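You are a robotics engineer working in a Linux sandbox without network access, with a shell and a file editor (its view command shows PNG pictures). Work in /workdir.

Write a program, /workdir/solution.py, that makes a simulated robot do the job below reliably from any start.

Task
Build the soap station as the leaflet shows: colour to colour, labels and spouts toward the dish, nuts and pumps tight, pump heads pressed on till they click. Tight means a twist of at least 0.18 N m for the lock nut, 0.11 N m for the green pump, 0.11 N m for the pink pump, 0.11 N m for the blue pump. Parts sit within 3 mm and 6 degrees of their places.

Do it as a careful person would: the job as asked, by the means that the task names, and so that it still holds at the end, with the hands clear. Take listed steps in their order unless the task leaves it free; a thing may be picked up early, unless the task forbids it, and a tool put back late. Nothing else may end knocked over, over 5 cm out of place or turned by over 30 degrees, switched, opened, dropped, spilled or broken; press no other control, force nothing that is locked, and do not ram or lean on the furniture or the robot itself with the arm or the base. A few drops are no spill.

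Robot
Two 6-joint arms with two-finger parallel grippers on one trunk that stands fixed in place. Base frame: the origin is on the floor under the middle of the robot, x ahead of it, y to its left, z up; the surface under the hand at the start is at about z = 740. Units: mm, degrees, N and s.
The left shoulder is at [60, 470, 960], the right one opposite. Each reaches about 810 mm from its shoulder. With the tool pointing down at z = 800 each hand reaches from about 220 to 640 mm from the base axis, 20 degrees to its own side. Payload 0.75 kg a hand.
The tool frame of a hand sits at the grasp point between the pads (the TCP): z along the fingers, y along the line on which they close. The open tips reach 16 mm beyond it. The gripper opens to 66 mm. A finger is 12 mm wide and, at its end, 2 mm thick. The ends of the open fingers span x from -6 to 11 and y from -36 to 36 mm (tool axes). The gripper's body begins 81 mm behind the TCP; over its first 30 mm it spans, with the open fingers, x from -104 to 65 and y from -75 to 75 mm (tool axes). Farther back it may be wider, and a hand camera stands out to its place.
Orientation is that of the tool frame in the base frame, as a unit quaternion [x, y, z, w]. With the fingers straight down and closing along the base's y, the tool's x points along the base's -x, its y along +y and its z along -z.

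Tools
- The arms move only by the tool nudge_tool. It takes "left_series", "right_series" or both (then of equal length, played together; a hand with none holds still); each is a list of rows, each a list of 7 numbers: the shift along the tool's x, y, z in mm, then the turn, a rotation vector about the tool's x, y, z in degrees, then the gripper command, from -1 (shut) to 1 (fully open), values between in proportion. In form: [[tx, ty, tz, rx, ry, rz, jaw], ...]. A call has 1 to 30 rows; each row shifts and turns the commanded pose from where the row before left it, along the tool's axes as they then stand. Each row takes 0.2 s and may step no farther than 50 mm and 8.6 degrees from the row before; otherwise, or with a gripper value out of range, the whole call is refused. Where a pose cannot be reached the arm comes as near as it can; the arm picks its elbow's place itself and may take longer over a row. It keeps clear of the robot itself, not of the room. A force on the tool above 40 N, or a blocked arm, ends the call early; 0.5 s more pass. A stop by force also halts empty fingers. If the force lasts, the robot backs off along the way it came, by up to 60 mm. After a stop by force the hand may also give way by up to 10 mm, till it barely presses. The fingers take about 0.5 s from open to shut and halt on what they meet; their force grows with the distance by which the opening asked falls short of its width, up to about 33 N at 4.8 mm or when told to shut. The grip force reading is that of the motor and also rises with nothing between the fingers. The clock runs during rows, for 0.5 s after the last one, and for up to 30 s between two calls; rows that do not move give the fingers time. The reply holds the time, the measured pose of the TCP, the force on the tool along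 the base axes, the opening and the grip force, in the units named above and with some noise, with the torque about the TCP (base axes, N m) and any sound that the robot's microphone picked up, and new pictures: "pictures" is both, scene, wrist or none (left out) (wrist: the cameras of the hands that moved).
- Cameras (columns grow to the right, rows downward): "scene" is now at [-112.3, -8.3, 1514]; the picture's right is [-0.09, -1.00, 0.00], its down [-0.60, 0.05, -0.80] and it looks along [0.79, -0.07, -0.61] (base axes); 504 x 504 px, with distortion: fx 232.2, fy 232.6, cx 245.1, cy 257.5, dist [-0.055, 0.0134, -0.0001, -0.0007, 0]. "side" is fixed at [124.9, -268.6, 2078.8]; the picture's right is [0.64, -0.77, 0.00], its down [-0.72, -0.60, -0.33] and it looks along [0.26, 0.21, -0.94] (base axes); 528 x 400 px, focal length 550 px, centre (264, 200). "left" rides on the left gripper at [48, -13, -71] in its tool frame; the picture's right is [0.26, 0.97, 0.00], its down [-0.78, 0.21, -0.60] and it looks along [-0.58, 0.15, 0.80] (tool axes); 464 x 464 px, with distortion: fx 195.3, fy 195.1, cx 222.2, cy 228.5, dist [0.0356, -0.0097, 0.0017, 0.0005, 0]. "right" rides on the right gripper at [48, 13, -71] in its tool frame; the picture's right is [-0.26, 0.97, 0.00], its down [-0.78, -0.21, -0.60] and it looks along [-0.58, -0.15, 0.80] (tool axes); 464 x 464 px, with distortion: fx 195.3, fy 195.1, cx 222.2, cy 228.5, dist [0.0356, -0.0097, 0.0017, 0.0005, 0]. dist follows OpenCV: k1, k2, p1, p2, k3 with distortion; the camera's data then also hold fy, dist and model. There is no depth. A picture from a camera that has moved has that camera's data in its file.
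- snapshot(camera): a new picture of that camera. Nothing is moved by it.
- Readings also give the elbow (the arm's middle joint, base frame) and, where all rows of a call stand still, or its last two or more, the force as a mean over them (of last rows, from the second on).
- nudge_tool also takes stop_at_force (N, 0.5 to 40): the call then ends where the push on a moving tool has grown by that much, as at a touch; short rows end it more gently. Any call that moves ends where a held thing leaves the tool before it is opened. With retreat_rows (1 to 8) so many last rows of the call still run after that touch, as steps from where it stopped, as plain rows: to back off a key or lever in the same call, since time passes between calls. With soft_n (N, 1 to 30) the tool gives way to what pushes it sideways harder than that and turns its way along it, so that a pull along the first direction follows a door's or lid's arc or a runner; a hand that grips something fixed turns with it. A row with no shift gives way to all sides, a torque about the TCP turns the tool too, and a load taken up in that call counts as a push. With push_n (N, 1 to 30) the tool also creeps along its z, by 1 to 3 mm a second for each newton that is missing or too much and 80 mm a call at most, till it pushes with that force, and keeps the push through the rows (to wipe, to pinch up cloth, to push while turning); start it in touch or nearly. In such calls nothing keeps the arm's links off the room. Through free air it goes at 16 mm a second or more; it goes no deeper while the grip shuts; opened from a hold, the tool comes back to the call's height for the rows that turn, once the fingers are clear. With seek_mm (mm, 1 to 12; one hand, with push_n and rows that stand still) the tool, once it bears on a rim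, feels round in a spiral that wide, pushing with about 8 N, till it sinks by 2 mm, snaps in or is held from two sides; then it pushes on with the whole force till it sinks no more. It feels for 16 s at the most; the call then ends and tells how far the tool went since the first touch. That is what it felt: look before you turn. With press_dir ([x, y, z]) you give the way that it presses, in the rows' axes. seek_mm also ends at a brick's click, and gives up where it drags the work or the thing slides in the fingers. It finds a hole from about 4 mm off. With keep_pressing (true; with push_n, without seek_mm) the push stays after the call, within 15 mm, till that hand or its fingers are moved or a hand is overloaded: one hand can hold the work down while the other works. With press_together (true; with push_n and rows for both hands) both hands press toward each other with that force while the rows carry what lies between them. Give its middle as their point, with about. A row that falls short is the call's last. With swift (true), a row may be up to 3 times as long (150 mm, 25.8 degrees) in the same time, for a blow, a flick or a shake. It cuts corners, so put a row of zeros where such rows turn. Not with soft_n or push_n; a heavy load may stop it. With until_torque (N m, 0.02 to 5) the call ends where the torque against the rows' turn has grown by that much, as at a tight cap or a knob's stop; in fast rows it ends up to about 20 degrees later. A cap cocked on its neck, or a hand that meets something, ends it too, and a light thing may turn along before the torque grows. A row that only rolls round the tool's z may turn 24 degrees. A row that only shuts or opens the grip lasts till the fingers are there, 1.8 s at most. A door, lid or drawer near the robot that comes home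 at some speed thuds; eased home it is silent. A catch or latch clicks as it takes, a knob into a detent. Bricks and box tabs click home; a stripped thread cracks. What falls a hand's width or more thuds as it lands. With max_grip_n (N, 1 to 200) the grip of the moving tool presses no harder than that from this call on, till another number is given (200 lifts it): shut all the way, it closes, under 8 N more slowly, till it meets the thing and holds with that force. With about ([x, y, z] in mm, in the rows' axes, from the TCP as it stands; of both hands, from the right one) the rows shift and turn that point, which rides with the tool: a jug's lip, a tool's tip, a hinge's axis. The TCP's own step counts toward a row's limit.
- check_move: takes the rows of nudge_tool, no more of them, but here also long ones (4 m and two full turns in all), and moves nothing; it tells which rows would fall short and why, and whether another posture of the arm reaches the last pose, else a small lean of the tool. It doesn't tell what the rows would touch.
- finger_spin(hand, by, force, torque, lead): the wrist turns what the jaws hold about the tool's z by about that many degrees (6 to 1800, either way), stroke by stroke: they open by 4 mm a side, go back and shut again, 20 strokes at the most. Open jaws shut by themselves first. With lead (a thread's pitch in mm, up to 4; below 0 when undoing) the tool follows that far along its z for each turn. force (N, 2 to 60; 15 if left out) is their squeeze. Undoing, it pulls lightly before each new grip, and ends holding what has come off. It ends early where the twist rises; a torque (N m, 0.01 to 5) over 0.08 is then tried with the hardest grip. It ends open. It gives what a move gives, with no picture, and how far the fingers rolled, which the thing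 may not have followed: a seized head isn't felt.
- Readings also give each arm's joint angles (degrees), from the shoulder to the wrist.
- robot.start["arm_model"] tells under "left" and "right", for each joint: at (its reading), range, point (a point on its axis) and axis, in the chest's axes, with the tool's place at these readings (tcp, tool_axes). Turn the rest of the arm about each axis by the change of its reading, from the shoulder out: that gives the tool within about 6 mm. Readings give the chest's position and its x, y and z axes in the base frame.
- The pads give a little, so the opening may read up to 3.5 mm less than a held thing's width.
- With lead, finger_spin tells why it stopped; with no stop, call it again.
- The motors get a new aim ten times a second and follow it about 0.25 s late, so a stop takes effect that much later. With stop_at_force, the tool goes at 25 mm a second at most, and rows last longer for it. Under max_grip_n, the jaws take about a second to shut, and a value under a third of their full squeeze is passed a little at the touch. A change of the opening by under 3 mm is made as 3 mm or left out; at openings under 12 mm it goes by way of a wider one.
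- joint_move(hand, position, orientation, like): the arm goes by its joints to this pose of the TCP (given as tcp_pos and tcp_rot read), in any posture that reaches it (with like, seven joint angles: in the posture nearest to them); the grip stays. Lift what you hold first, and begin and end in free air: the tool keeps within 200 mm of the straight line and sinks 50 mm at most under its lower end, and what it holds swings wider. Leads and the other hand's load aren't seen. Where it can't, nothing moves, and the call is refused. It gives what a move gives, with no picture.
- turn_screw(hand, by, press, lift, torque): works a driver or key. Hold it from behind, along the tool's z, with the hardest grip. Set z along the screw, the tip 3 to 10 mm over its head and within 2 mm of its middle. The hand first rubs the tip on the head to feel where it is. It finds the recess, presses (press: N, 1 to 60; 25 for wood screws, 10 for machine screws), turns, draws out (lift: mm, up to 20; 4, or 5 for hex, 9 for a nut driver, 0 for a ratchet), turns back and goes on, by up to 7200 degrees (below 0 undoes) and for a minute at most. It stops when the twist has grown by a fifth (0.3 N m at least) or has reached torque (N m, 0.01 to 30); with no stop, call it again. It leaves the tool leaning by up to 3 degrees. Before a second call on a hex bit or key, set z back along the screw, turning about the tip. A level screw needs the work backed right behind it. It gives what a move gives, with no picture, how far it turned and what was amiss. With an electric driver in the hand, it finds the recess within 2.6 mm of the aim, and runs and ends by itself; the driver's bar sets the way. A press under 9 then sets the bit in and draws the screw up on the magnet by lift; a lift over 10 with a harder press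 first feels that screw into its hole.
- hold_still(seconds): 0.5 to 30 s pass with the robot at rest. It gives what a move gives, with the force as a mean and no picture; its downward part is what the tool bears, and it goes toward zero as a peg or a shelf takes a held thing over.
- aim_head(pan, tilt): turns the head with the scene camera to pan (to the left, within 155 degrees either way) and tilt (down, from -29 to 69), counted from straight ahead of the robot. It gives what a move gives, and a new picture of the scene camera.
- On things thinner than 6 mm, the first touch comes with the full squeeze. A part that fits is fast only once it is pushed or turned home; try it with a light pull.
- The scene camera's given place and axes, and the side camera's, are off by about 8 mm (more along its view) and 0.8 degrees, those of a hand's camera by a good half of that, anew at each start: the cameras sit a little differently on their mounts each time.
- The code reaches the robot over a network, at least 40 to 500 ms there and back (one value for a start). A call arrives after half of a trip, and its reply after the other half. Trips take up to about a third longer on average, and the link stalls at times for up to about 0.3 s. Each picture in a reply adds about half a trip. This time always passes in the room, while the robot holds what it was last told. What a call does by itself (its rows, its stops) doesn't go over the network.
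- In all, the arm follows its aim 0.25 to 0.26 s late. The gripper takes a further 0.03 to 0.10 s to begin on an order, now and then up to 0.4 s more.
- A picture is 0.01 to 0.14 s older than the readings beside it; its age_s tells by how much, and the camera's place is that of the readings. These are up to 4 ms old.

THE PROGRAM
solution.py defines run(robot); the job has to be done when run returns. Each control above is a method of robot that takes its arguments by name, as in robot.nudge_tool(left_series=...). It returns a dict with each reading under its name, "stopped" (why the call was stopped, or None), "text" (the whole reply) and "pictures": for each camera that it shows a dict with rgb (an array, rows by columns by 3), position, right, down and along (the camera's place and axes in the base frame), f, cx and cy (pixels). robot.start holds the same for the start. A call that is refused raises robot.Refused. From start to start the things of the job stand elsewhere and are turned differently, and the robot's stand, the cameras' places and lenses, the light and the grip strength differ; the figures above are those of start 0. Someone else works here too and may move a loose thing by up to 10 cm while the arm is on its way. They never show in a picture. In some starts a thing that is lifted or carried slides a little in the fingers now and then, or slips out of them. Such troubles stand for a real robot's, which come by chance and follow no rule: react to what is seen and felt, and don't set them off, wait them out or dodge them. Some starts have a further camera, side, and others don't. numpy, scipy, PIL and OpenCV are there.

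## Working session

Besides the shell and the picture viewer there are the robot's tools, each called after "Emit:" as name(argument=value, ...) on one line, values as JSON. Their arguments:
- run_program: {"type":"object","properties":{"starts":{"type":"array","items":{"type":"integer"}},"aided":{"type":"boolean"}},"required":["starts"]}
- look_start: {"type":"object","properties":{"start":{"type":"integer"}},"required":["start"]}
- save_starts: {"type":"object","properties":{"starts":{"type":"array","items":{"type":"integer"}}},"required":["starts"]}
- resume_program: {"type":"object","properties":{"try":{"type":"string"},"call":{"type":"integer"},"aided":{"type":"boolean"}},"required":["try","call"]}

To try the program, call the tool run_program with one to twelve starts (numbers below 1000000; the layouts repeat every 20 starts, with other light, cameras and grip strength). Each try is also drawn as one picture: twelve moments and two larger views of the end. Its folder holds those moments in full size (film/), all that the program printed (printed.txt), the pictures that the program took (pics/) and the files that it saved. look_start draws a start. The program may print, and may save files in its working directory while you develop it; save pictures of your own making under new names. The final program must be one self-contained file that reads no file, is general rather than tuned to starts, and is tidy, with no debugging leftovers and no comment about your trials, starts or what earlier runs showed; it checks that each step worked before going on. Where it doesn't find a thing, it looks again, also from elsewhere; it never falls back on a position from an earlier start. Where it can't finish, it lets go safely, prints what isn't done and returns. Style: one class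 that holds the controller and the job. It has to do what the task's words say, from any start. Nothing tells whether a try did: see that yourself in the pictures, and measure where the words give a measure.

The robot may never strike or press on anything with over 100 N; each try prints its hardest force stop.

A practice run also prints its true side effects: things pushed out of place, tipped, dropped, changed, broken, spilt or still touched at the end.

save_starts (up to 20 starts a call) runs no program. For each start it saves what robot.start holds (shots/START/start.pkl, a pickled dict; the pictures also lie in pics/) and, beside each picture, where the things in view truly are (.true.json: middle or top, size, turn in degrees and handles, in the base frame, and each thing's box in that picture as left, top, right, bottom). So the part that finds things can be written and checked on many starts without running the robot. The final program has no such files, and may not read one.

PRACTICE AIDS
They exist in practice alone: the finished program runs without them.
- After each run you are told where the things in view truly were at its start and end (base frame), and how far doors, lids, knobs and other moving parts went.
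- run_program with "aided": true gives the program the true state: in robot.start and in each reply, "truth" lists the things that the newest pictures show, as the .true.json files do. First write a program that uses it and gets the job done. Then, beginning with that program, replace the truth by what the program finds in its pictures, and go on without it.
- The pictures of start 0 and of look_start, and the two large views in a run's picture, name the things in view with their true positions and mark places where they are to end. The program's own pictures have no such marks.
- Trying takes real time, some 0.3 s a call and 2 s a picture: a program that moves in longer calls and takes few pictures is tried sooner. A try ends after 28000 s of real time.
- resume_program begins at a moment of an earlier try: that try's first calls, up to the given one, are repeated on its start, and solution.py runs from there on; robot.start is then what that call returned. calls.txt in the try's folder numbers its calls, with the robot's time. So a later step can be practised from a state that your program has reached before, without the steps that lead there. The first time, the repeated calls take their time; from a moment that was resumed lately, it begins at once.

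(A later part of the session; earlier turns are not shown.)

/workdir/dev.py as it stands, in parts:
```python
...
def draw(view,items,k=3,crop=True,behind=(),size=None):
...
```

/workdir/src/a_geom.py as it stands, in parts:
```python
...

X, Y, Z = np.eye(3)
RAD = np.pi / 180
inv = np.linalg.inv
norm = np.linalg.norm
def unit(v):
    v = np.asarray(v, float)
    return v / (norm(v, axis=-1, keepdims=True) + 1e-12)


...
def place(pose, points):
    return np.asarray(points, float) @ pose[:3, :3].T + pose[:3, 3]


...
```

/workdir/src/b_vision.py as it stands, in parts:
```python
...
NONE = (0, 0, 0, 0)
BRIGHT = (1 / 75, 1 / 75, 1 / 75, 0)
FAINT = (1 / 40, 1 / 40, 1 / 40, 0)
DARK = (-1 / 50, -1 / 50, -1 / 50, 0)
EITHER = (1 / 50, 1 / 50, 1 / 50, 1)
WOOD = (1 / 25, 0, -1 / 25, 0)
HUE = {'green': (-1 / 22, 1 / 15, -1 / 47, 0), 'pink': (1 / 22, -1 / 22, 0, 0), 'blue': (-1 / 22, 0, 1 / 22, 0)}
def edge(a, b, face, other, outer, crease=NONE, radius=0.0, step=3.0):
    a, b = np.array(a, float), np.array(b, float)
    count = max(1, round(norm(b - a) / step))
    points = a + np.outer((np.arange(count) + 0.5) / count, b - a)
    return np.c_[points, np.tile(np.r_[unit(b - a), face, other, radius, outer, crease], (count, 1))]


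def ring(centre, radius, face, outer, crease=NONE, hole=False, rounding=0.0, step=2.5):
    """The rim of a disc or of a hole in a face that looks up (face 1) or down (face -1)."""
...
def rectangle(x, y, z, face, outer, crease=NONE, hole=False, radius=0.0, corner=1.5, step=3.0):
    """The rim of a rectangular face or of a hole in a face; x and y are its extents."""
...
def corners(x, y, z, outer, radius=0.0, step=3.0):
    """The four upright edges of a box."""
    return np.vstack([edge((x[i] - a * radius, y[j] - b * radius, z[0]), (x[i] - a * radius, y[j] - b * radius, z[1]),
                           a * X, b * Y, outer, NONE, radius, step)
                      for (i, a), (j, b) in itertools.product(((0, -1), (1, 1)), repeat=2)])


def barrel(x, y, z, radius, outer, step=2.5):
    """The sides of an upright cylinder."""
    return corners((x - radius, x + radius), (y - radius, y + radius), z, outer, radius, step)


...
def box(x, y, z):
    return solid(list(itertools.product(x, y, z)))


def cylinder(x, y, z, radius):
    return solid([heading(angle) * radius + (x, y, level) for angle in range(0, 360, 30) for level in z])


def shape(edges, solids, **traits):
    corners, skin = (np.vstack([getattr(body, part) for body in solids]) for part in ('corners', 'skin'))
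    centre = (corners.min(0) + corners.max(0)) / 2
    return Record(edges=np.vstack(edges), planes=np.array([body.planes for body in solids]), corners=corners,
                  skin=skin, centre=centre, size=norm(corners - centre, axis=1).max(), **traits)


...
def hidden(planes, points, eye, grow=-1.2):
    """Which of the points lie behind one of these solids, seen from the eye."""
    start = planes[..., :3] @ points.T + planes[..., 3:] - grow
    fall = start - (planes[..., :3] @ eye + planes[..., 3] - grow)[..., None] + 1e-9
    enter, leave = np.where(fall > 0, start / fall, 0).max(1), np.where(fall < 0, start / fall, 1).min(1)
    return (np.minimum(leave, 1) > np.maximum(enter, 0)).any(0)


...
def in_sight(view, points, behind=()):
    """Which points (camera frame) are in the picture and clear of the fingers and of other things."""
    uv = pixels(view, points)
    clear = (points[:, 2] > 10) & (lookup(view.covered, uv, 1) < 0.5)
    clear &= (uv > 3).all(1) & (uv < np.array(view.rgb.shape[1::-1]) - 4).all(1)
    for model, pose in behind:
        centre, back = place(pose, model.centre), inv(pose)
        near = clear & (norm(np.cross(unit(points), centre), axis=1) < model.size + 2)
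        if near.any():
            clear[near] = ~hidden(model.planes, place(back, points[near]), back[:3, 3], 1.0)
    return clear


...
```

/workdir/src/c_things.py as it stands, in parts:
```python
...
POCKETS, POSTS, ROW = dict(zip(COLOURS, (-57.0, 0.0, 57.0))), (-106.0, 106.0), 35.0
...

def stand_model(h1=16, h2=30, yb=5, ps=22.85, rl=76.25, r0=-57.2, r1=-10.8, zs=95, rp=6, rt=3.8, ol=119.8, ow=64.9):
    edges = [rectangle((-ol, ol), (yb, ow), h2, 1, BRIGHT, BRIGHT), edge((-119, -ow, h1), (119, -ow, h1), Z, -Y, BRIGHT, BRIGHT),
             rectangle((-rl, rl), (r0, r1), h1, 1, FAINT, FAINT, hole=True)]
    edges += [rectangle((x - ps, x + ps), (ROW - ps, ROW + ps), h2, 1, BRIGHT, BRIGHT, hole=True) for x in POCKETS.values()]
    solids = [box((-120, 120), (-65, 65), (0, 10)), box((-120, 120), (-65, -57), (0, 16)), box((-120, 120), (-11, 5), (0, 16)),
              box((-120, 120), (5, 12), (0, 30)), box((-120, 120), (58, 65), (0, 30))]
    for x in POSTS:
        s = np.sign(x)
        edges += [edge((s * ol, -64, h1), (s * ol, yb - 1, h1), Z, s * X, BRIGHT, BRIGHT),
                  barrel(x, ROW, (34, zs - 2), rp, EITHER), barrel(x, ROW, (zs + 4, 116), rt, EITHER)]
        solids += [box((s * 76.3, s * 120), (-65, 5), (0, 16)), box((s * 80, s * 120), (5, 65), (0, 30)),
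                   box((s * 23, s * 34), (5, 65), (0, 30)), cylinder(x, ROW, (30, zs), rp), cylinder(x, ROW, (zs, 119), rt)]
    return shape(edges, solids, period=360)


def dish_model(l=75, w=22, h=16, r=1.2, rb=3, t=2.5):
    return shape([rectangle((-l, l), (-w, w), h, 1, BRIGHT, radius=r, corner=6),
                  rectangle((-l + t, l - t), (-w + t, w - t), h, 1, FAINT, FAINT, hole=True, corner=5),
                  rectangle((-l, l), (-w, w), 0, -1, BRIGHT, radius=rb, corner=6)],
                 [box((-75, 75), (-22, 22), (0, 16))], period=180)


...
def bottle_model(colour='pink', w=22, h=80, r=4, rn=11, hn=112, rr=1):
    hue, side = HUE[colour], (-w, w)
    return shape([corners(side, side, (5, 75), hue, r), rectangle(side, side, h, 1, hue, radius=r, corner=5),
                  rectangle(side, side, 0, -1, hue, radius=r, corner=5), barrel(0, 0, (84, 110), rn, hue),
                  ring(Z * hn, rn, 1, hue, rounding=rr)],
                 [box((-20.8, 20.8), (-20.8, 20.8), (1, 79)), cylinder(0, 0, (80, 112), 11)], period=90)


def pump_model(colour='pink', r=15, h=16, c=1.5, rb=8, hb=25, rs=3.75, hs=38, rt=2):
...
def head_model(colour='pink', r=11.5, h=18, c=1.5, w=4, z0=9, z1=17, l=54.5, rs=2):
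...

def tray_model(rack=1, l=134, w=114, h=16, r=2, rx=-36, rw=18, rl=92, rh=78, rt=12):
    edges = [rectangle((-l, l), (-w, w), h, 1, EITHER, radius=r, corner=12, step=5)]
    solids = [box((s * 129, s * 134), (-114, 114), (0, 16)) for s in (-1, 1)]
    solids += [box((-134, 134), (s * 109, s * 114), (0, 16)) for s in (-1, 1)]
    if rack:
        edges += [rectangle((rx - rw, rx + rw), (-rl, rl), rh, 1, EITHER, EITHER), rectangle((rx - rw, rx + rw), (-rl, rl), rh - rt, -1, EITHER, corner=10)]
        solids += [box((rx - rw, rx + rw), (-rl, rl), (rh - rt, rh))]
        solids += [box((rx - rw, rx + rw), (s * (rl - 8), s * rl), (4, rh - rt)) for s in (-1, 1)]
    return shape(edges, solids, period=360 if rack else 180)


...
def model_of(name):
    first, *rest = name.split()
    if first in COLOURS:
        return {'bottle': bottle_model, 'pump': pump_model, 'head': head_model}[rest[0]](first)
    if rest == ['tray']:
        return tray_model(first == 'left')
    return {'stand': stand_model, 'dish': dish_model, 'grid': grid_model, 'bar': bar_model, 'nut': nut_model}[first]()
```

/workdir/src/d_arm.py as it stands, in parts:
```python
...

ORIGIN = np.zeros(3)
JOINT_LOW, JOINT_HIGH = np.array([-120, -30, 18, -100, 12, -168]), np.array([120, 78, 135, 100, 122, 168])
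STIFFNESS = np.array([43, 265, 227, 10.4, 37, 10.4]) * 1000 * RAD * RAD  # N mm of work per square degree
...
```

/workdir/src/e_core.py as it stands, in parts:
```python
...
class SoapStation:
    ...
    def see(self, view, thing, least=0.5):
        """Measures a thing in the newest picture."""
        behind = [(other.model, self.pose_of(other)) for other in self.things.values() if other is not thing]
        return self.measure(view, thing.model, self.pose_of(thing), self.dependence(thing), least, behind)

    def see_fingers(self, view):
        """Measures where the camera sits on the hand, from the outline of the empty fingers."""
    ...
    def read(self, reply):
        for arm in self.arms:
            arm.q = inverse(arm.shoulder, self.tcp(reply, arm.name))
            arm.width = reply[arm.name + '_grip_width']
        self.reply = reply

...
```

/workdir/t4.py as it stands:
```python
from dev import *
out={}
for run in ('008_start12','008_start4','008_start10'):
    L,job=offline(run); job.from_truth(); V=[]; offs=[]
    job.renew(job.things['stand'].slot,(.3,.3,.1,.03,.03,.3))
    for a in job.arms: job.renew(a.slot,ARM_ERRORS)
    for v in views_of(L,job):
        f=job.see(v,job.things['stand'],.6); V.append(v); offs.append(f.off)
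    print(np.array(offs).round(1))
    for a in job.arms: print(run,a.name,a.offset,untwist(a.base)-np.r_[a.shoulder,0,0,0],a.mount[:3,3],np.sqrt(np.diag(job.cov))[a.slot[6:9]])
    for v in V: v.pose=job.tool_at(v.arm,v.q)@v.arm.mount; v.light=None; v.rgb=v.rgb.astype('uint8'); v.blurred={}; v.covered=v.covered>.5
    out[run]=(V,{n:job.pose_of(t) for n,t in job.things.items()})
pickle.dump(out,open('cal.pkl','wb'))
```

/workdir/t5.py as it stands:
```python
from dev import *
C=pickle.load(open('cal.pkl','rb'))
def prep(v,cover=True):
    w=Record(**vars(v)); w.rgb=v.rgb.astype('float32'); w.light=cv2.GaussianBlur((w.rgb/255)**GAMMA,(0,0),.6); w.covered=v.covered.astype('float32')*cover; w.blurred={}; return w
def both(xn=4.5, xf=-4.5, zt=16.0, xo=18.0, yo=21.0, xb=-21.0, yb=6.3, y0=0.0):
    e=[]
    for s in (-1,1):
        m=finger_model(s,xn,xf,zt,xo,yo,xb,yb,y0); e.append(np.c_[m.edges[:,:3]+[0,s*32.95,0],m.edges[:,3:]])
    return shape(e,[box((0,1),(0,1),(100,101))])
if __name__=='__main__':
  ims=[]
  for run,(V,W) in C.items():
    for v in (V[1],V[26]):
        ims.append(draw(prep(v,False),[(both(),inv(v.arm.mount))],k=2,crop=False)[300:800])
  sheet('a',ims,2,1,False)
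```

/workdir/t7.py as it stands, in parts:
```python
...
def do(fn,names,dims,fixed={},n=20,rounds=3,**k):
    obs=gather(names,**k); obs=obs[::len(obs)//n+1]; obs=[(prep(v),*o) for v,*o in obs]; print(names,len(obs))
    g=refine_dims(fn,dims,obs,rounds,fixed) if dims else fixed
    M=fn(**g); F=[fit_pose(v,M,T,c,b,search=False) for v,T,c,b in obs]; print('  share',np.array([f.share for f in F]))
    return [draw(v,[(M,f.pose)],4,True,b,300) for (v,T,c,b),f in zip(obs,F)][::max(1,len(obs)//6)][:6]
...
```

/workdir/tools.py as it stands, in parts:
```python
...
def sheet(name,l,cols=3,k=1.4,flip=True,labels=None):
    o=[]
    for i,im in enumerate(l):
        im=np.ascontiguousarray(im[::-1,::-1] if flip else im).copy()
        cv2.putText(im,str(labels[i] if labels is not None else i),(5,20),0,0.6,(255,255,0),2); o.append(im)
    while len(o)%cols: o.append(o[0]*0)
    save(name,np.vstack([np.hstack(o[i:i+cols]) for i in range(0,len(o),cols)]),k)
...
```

```bash
cd /workdir && python - <<'E'
s=open('src/c_things.py').read()
a=s.index('def stand_model'); b=s.index('def dish_model')
s=s[:a]+'''def stand_model(zs=97, rt=3.75):
    edges = [rectangle((-119.8, 119.8), (5.15, 64.85), 32, 1, BRIGHT, BRIGHT),
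             edge((-119, -64.85, 18), (119, -64.85, 18), Z, -Y, BRIGHT, BRIGHT),
             rectangle((-76.25, 76.25), (-57.1, -10.8), 18, 1, FAINT, FAINT, hole=True)]
    edges += [rectangle((x - 22.95, x + 22.95), (ROW - 22.95, ROW + 22.95), 32, 1, BRIGHT, BRIGHT, hole=True)
              for x in POCKETS.values()]
    solids = [box((-120, 120), (-65, 65), (4, 12)), box((-120, 120), (-65, -57), (4, 18)),
              box((-120, 120), (-11, 5), (4, 18)), box((-120, 120), (5, 12), (4, 32)), box((-120, 120), (58, 65), (4, 32))]
    for x in POSTS:
        s = np.sign(x)
        edges += [edge((s * 119.8, -64, 18), (s * 119.8, 4, 18), Z, s * X, BRIGHT, BRIGHT),
                  barrel(x, ROW, (36, zs - 2), 6, EITHER), barrel(x, ROW, (zs + 4, 116), rt, EITHER)]
        solids += [box((s * 76.3, s * 120), (-65, 5), (4, 18)), box((s * 80, s * 120), (5, 65), (4, 32)),
                   box((s * 23, s * 34), (5, 65), (4, 32)), cylinder(x, ROW, (32, zs), 6), cylinder(x, ROW, (zs, 119), rt)]
    return shape(edges, solids, period=360)


'''+s[b:]
open('src/c_things.py','w').write(s)
s=open('t4.py').read().replace("f=job.see(","g=v.call%4==0 and job.see_fingers(v); f=job.see(")
open('t4.py','w').write(s)
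s=open('t5.py').read().split('def both')[0]; open('t5.py','w').write(s)
E
python t4.py | grep start; cat > t8.py <<'E'
from t7 import *
import dev
dev.hidden.__defaults__=(-2.5,)
ims=do(dish_model,['dish'],['l','w','h','rb','t'])+do(grid_model,['grid'],['l','w','h'])+do(bar_model,['bar'],['l','w','h','rn','rs'])+do(nut_model,['nut 1','nut 2'],['r','h'],dict(c=1.5,cb=0))
ims=[]
for c in ('pink','green'):
  ims+=do(lambda w=22, h=80, r=4, rn=11, hn=112, rr=1:bottle_model(c,w,h,r,rn,hn,rr),[c+' bottle'],['w','h','r','rn','hn'])
for c in ('pink','green'):
  ims+=do(lambda r=15, h=16, c_=1.5, rb=8, hb=25, rs=3.75, hs=38, rt=2:pump_model(c,r,h,c_,rb,hb,rs,hs,rt),[c+' pump'],['r','h','rb','hb','rs','hs','rt'])
c='pink'
ims+=do(lambda r=11.5, h=18, c_=1.5, w=4, z0=9, z1=17, l=54.5, rs=2:head_model(c,r,h,c_,w,z0,z1,l,rs),[c+' head'],['r','h','w','z0','z1','l'])
sheet('a',ims,6,1)
E
python t8.py
```

```text
008_start12 left [ 0.83  0.1   0.2  -2.5   0.11  1.16] [ 0.06 -0.36  1.07 -0.16 -0.08  0.2 ] [ 43.57 -13.83 -69.77] [0.12 0.1  0.09]
008_start12 right [ 0.52  0.23  0.15 -1.44 -2.28 -1.52] [-4.77 -0.26 -0.83 -0.04 -0.37  0.13] [ 45.4   14.8  -61.83] [0.12 0.09 0.08]
008_start4 left [ 0.32  0.16  0.26 -0.59 -3.06 -2.82] [-10.12  -1.17   0.07   0.06  -0.28   0.07] [ 53.61 -11.74 -70.  ] [0.15 0.11 0.1 ]
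008_start4 right [-0.26 -0.    0.08  1.09 -1.75 -0.96] [-4.07 -2.34 -0.01  0.   -0.08 -0.06] [ 52.63  13.22 -75.45] [0.15 0.12 0.1 ]
008_start10 left [-0.81 -0.23 -0.22  3.26  1.28 -2.89] [ 2.85 -2.03  1.37  0.15  0.59 -0.2 ] [ 42.04  -6.7  -68.54] [0.12 0.1  0.08]
008_start10 right [ 0.81  0.16 -0.23 -3.12 -1.33  0.18] [-6.27  2.8  -2.67 -0.01 -0.19  0.2 ] [ 51.14   7.44 -74.52] [0.16 0.12 0.1 ]
['dish'] 13
l=74.97(0.15) w=21.95(0.06) h=15.63(0.23) rb=3.53(0.37) t=2.41(0.08) bias -0.35 rms 0.32
l=74.91(0.15) w=21.90(0.07) h=15.62(0.23) rb=3.80(0.38) t=2.35(0.09) bias -0.38 rms 0.37
l=74.87(0.16) w=21.86(0.07) h=15.65(0.23) rb=4.02(0.39) t=2.30(0.10) bias -0.40 rms 0.40
  share [0.88 0.82 0.52 0.8  0.86 0.78 0.82 0.42 0.93 0.58 0.6  0.75 0.78]
['grid'] 20
l=71.34(0.12) w=18.09(0.07) h=20.61(0.18) bias -0.26 rms 0.27
l=71.48(0.12) w=18.12(0.07) h=20.49(0.18) bias -0.29 rms 0.27
l=71.55(0.14) w=18.14(0.07) h=20.43(0.18) bias -0.29 rms 0.28
  share [0.63 0.86 0.59 0.98 0.6  0.99 0.8  1.   1.   0.94 0.83 0.95 0.54 1.   0.72 0.52 0.59 0.95 0.99 0.75]
['bar'] 14
l=118.85(0.11) w=18.92(0.03) h=7.85(0.08) rn=12.18(0.07) rs=4.72(0.07) bias 0.03 rms 0.31
l=118.86(0.08) w=18.91(0.03) h=7.86(0.07) rn=12.12(0.03) rs=4.75(0.05) bias -0.02 rms 0.15
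l=118.86(0.08) w=18.91(0.03) h=7.86(0.07) rn=12.12(0.03) rs=4.76(0.05) bias -0.02 rms 0.14
  share [1.   1.   0.99 1.   1.   0.84 0.98 0.9  1.   0.73 0.9  0.91 1.   0.97]
['nut 1', 'nut 2'] 15
r=12.31(0.04) h=18.72(0.13) bias 0.00 rms 0.43
r=12.34(0.04) h=18.46(0.12) bias 0.00 rms 0.45
r=12.37(0.04) h=18.21(0.11) bias 0.00 rms 0.44
  share [0.76 0.84 0.74 0.32 0.57 0.55 0.83 0.75 0.85 0.73 0.83 0.84 0.62 0.76 0.77]
['pink bottle'] 18
w=21.93(0.10) h=81.85(0.39) r=3.88(0.41) rn=11.06(0.07) hn=112.31(0.18) bias 0.00 rms 0.34
w=21.84(0.08) h=82.61(0.28) r=3.58(0.36) rn=11.08(0.07) hn=112.39(0.17) bias 0.00 rms 0.30
w=21.78(0.07) h=82.88(0.24) r=3.38(0.35) rn=11.10(0.07) hn=112.37(0.17) bias 0.00 rms 0.27
  share [0.63 0.65 0.74 0.82 0.72 0.84 0.82 0.71 0.64 0.84 0.81 0.83 0.85 0.85 0.69 0.78 0.84 0.79]
['green bottle'] 18
w=21.90(0.11) h=82.06(0.44) r=3.80(0.54) rn=11.03(0.07) hn=112.45(0.16) bias 0.00 rms 0.38
w=21.83(0.10) h=82.93(0.27) r=3.55(0.47) rn=11.04(0.07) hn=112.55(0.15) bias 0.00 rms 0.36
w=21.81(0.09) h=83.15(0.25) r=3.49(0.46) rn=11.05(0.07) hn=112.57(0.14) bias 0.00 rms 0.32
  share [0.64 0.68 0.82 0.7  0.84 0.66 0.83 0.68 0.82 0.75 0.42 0.73 0.61 0.63 0.84 0.76 0.85 0.38]
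['pink pump'] 13
r=15.05(0.06) h=17.55(0.36) rb=7.69(0.08) hb=26.03(0.27) rs=3.74(0.05) hs=38.39(0.21) rt=2.00(1.67) bias -1.00 rms 0.48
r=15.03(0.05) h=18.52(0.23) rb=7.52(0.06) hb=27.13(0.24) rs=3.75(0.05) hs=38.43(0.23) rt=2.21(1.92) bias -0.94 rms 0.38
r=15.04(0.05) h=18.69(0.21) rb=7.48(0.05) hb=27.44(0.22) rs=3.75(0.04) hs=38.23(0.20) rt=2.35(1.56) bias -0.81 rms 0.30
  share [0.6  0.92 0.81 0.62 0.69 0.79 0.9  0.55 0.63 0.7  0.78 0.88 0.72]
['green pump'] 15
r=15.12(0.06) h=16.91(0.28) rb=7.69(0.09) hb=25.83(0.27) rs=3.72(0.05) hs=38.20(0.18) rt=2.07(3.00) bias 0.34 rms 0.47
r=15.14(0.05) h=17.93(0.23) rb=7.56(0.06) hb=26.70(0.24) rs=3.71(0.06) hs=38.30(0.18) rt=2.33(2.95) bias 0.52 rms 0.42
r=15.12(0.05) h=18.59(0.18) rb=7.51(0.06) hb=27.24(0.19) rs=3.71(0.06) hs=38.26(0.18) rt=2.70(2.95) bias 0.27 rms 0.35
  share [0.84 0.59 0.79 0.7  0.45 0.85 0.59 0.66 0.82 0.73 0.58 0.68 0.83 0.88 0.53]
['pink head'] 13
r=11.46(0.06) h=17.41(0.27) w=3.34(0.14) z0=10.80(2.16) z1=17.60(0.42) l=54.03(0.25) bias 0.00 rms 0.35
r=11.40(0.06) h=17.22(0.26) w=3.11(0.06) z0=11.53(0.48) z1=17.64(0.34) l=54.01(0.18) bias 0.00 rms 0.34
r=11.34(0.06) h=17.23(0.26) w=3.05(0.05) z0=12.04(0.39) z1=17.56(0.33) l=54.05(0.18) bias 0.00 rms 0.30
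  share [0.82 0.94 0.96 0.9  0.88 0.58 0.67 0.83 0.86 0.91 0.86 0.9  0.52]
```

View /workdir/v/a.png

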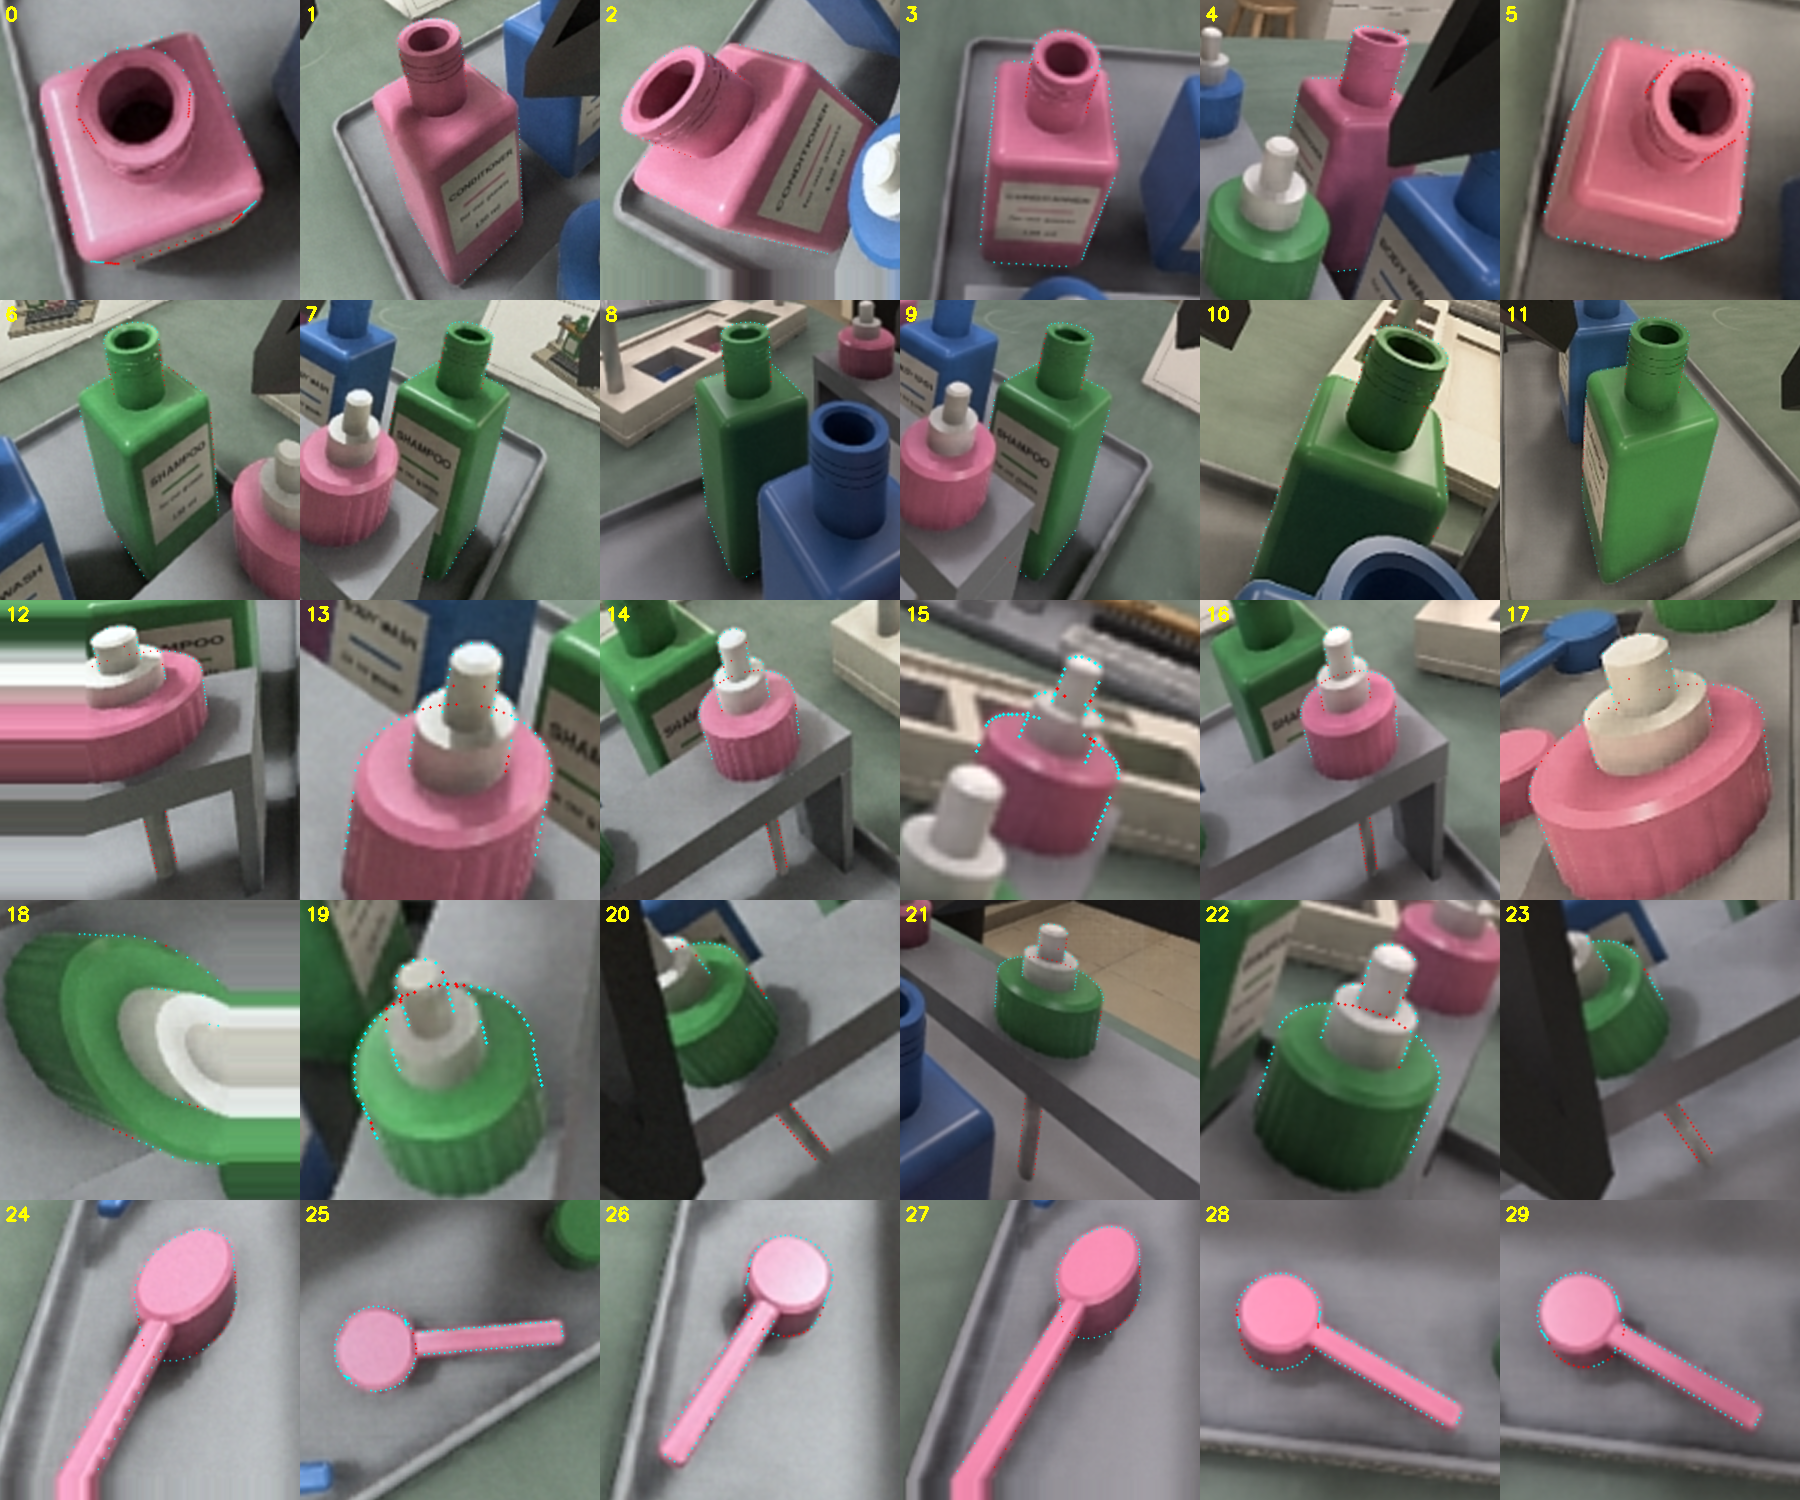

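```bash
cd /workdir && python - <<'E'
s=open('src/c_things.py').read()
a=s.index('def dish_model'); b=s.index('def tray_model')
s=s[:a]+'''def dish_model():
    length, width = (-75, 75), (-22, 22)
    return shape([rectangle(length, width, 15.8, 1, BRIGHT, radius=1.2, corner=6),
                  rectangle((-72.6, 72.6), (-19.6, 19.6), 15.8, 1, FAINT, FAINT, hole=True, corner=5),
                  rectangle(length, width, 0, -1, BRIGHT, radius=3.5, corner=6)],
                 [box(length, width, (0, 16))], period=180)


def grid_model():
    length, width = (-71.1, 71.1), (-18, 18)
    rails = [edge((-70, y, 0), (70, y, 0), -Z, np.sign(y) * Y, DARK) for y in width]
    return shape([rectangle(length, width, 20.6, 1, DARK), corners(length, width, (1, 20), DARK), *rails],
                 [box(length, width, (0, 20.6))], period=180)


def bar_model():
    length, width = (-118.9, 118.9), (-18.9, 18.9)
    holes = [(x, 12.1) for x in POCKETS.values()] + [(x, 4.75) for x in POSTS]
    return shape([rectangle(length, width, 7.9, 1, WOOD, BRIGHT), rectangle(length, width, 0, -1, WOOD)]
                 + [ring(np.array([x, 0, 7.9]), radius, 1, WOOD, BRIGHT, hole=True) for x, radius in holes],
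                 [box(length, width, (0, 8))], period=180)


def nut_model():
    return shape([ring(Z * 18.6, 12.3, 1, EITHER, rounding=2, step=1.5), ring(ORIGIN, 12.3, -1, EITHER, step=1.5),
                  ring(Z * 18.6, 10.7, 1, NONE, BRIGHT, step=2), barrel(0, 0, (2, 16), 12.3, EITHER, step=1.5)],
                 [cylinder(0, 0, (0, 18.6), 12.3)], period=0)


def bottle_model(colour, h=83.3, ri=7.5):
    hue, side = HUE[colour], (-21.85, 21.85)
    return shape([corners(side, side, (5, 78), hue, 3.5), rectangle(side, side, h, 1, hue, radius=3.5, corner=5),
                  rectangle(side, side, 0, -1, hue, radius=3.5, corner=5), barrel(0, 0, (92, 110), 11.05, hue),
                  ring(Z * 112.3, 11.05, 1, hue, rounding=1), ring(Z * 112.3, ri, 1, BRIGHT, BRIGHT, hole=True, step=2)],
                 [box((-21.5, 21.5), (-21.5, 21.5), (0, 83)), cylinder(0, 0, (83, 112), 11)], period=90)


def pump_model(colour, h=19, hb=27.7, rt=2):
    hue = HUE[colour]
    return shape([ring(Z * h, 15.05, 1, hue, rounding=1.5, step=1.5), ring(ORIGIN, 15.05, -1, hue, step=1.5),
                  barrel(0, 0, (1, 16), 15.05, hue, 1.5), barrel(0, 0, (20, 27), 7.5, EITHER, 1.5),
                  ring(Z * hb, 7.5, 1, EITHER), barrel(0, 0, (29, 36), 3.75, EITHER, 1.5),
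                  ring(Z * 38.2, 3.75, 1, EITHER, rounding=1), barrel(0, 0, (-68, -2), rt, EITHER, 4)],
                 [cylinder(0, 0, (0, 19), 15), cylinder(0, 0, (19, 28), 7.5), cylinder(0, 0, (28, 38), 3.75),
                  cylinder(0, 0, (-70, 0), 2)], period=0)


def head_model(colour):
    hue, levels = HUE[colour], ((1, 15.6), (-1, 14))
    spout = [edge((s, -52, z), (s, -13, z), face * Z, s * X, hue, radius=2, step=1.5) for s in (-1, 1) for face, z in levels]
    spout += [edge((-2, -52, z), (2, -52, z), face * Z, -Y, hue, radius=2, step=1.5) for face, z in levels]
    return shape([ring(Z * 17.5, 11.4, 1, hue, rounding=1.5, step=1.5), ring(ORIGIN, 11.4, -1, hue, step=1.5),
                  barrel(0, 0, (1, 15), 11.4, hue, 1.5), *spout],
                 [cylinder(0, 0, (0, 17.5), 11.4), box((-3, 3), (-54, -10), (12, 17.5))], period=360)


'''+s[b:]
open('src/c_things.py','w').write(s)
s=open('src/b_vision.py').read()
s=s.replace("place(back, points[near]), back[:3, 3], 1.0)","place(back, points[near] - 3 * unit(points[near])), back[:3, 3], 0.7)")
open('src/b_vision.py','w').write(s)
s=open('src/d_arm.py').read().replace("ORIGIN = np.zeros(3)\n",""); open('src/d_arm.py','w').write(s)
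s=open('src/a_geom.py').read().replace("X, Y, Z = np.eye(3)\n","X, Y, Z = np.eye(3)\nORIGIN = np.zeros(3)\n"); open('src/a_geom.py','w').write(s)
E
cat > t8.py <<'E'
from t7 import *
import dev
dev.hidden.__defaults__=(-1.8,)
do(lambda h=83.3,ri=7.5:bottle_model('pink',h,ri),['pink bottle'],['h','ri'])
do(lambda h=19,hb=27.7,rt=2:pump_model('pink',h,hb,rt),['pink pump'],['h','hb','rt'])
dev.hidden.__defaults__=(-5,)
do(tray_model,['left tray'],['l','w','h','rx','rw','rl','rh','rt'],maxd=330,n=30,rounds=5)
V,W=C['008_start4']
ims=[]
for i in (9,13,17,21,25,27,33,37,45):
    v=prep(V[i]); im=draw(v,[(model_of(n),inv(v.pose)@W[n]) for n in ('left tray','right tray','nut 1')],2,False)
    ims.append(cv2.resize(im,(600,600),interpolation=cv2.INTER_AREA))
sheet('a',ims,3,1)
E
python t8.py
```

```text
['pink bottle'] 18
h=83.13(0.12) ri=7.47(0.12) bias 0.06 rms 0.36
h=83.06(0.12) ri=7.46(0.13) bias 0.05 rms 0.35
h=83.04(0.12) ri=7.46(0.13) bias 0.04 rms 0.35
  share [0.58 0.73 0.8  0.78 0.72 0.87 0.76 0.63 0.61 0.92 0.86 0.72 0.84 0.76 0.74 0.77 0.79 0.81]
['pink pump'] 13
h=18.57(0.11) hb=27.33(0.14) rt=2.35(0.13) bias 0.00 rms 0.36
h=18.43(0.10) hb=27.21(0.13) rt=2.46(0.09) bias 0.00 rms 0.32
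h=18.38(0.10) hb=27.15(0.13) rt=2.49(0.09) bias 0.00 rms 0.32
  share [0.88 0.91 0.93 0.73 0.93 0.83 0.87 0.79 0.91 0.79 0.85 0.84 0.91]
['left tray'] 23
l=133.93(0.18) w=113.85(0.19) h=15.16(0.28) rx=-36.29(0.09) rw=18.00(0.03) rl=91.86(0.20) rh=77.98(0.18) rt=13.75(0.20) bias 0.00 rms 0.31
l=134.06(0.17) w=113.93(0.18) h=14.73(0.27) rx=-36.34(0.08) rw=18.01(0.03) rl=91.94(0.20) rh=77.95(0.18) rt=14.02(0.08) bias 0.00 rms 0.22
l=134.15(0.17) w=113.96(0.18) h=14.52(0.27) rx=-36.37(0.09) rw=18.02(0.03) rl=91.98(0.20) rh=77.92(0.18) rt=14.05(0.08) bias 0.00 rms 0.21
l=134.22(0.17) w=113.98(0.18) h=14.34(0.27) rx=-36.38(0.09) rw=18.02(0.03) rl=92.00(0.20) rh=77.89(0.18) rt=14.06(0.08) bias 0.00 rms 0.21
l=134.28(0.17) w=113.97(0.18) h=14.22(0.27) rx=-36.40(0.09) rw=18.03(0.03) rl=91.98(0.19) rh=77.86(0.18) rt=14.06(0.08) bias 0.00 rms 0.22
  share [0.95 0.87 0.85 0.85 0.76 0.74 0.86 0.8  0.89 0.82 0.83 0.86 0.81 0.72 0.89 0.88 0.72 0.83 0.84 0.83 0.78 0.86 0.9 ]
```

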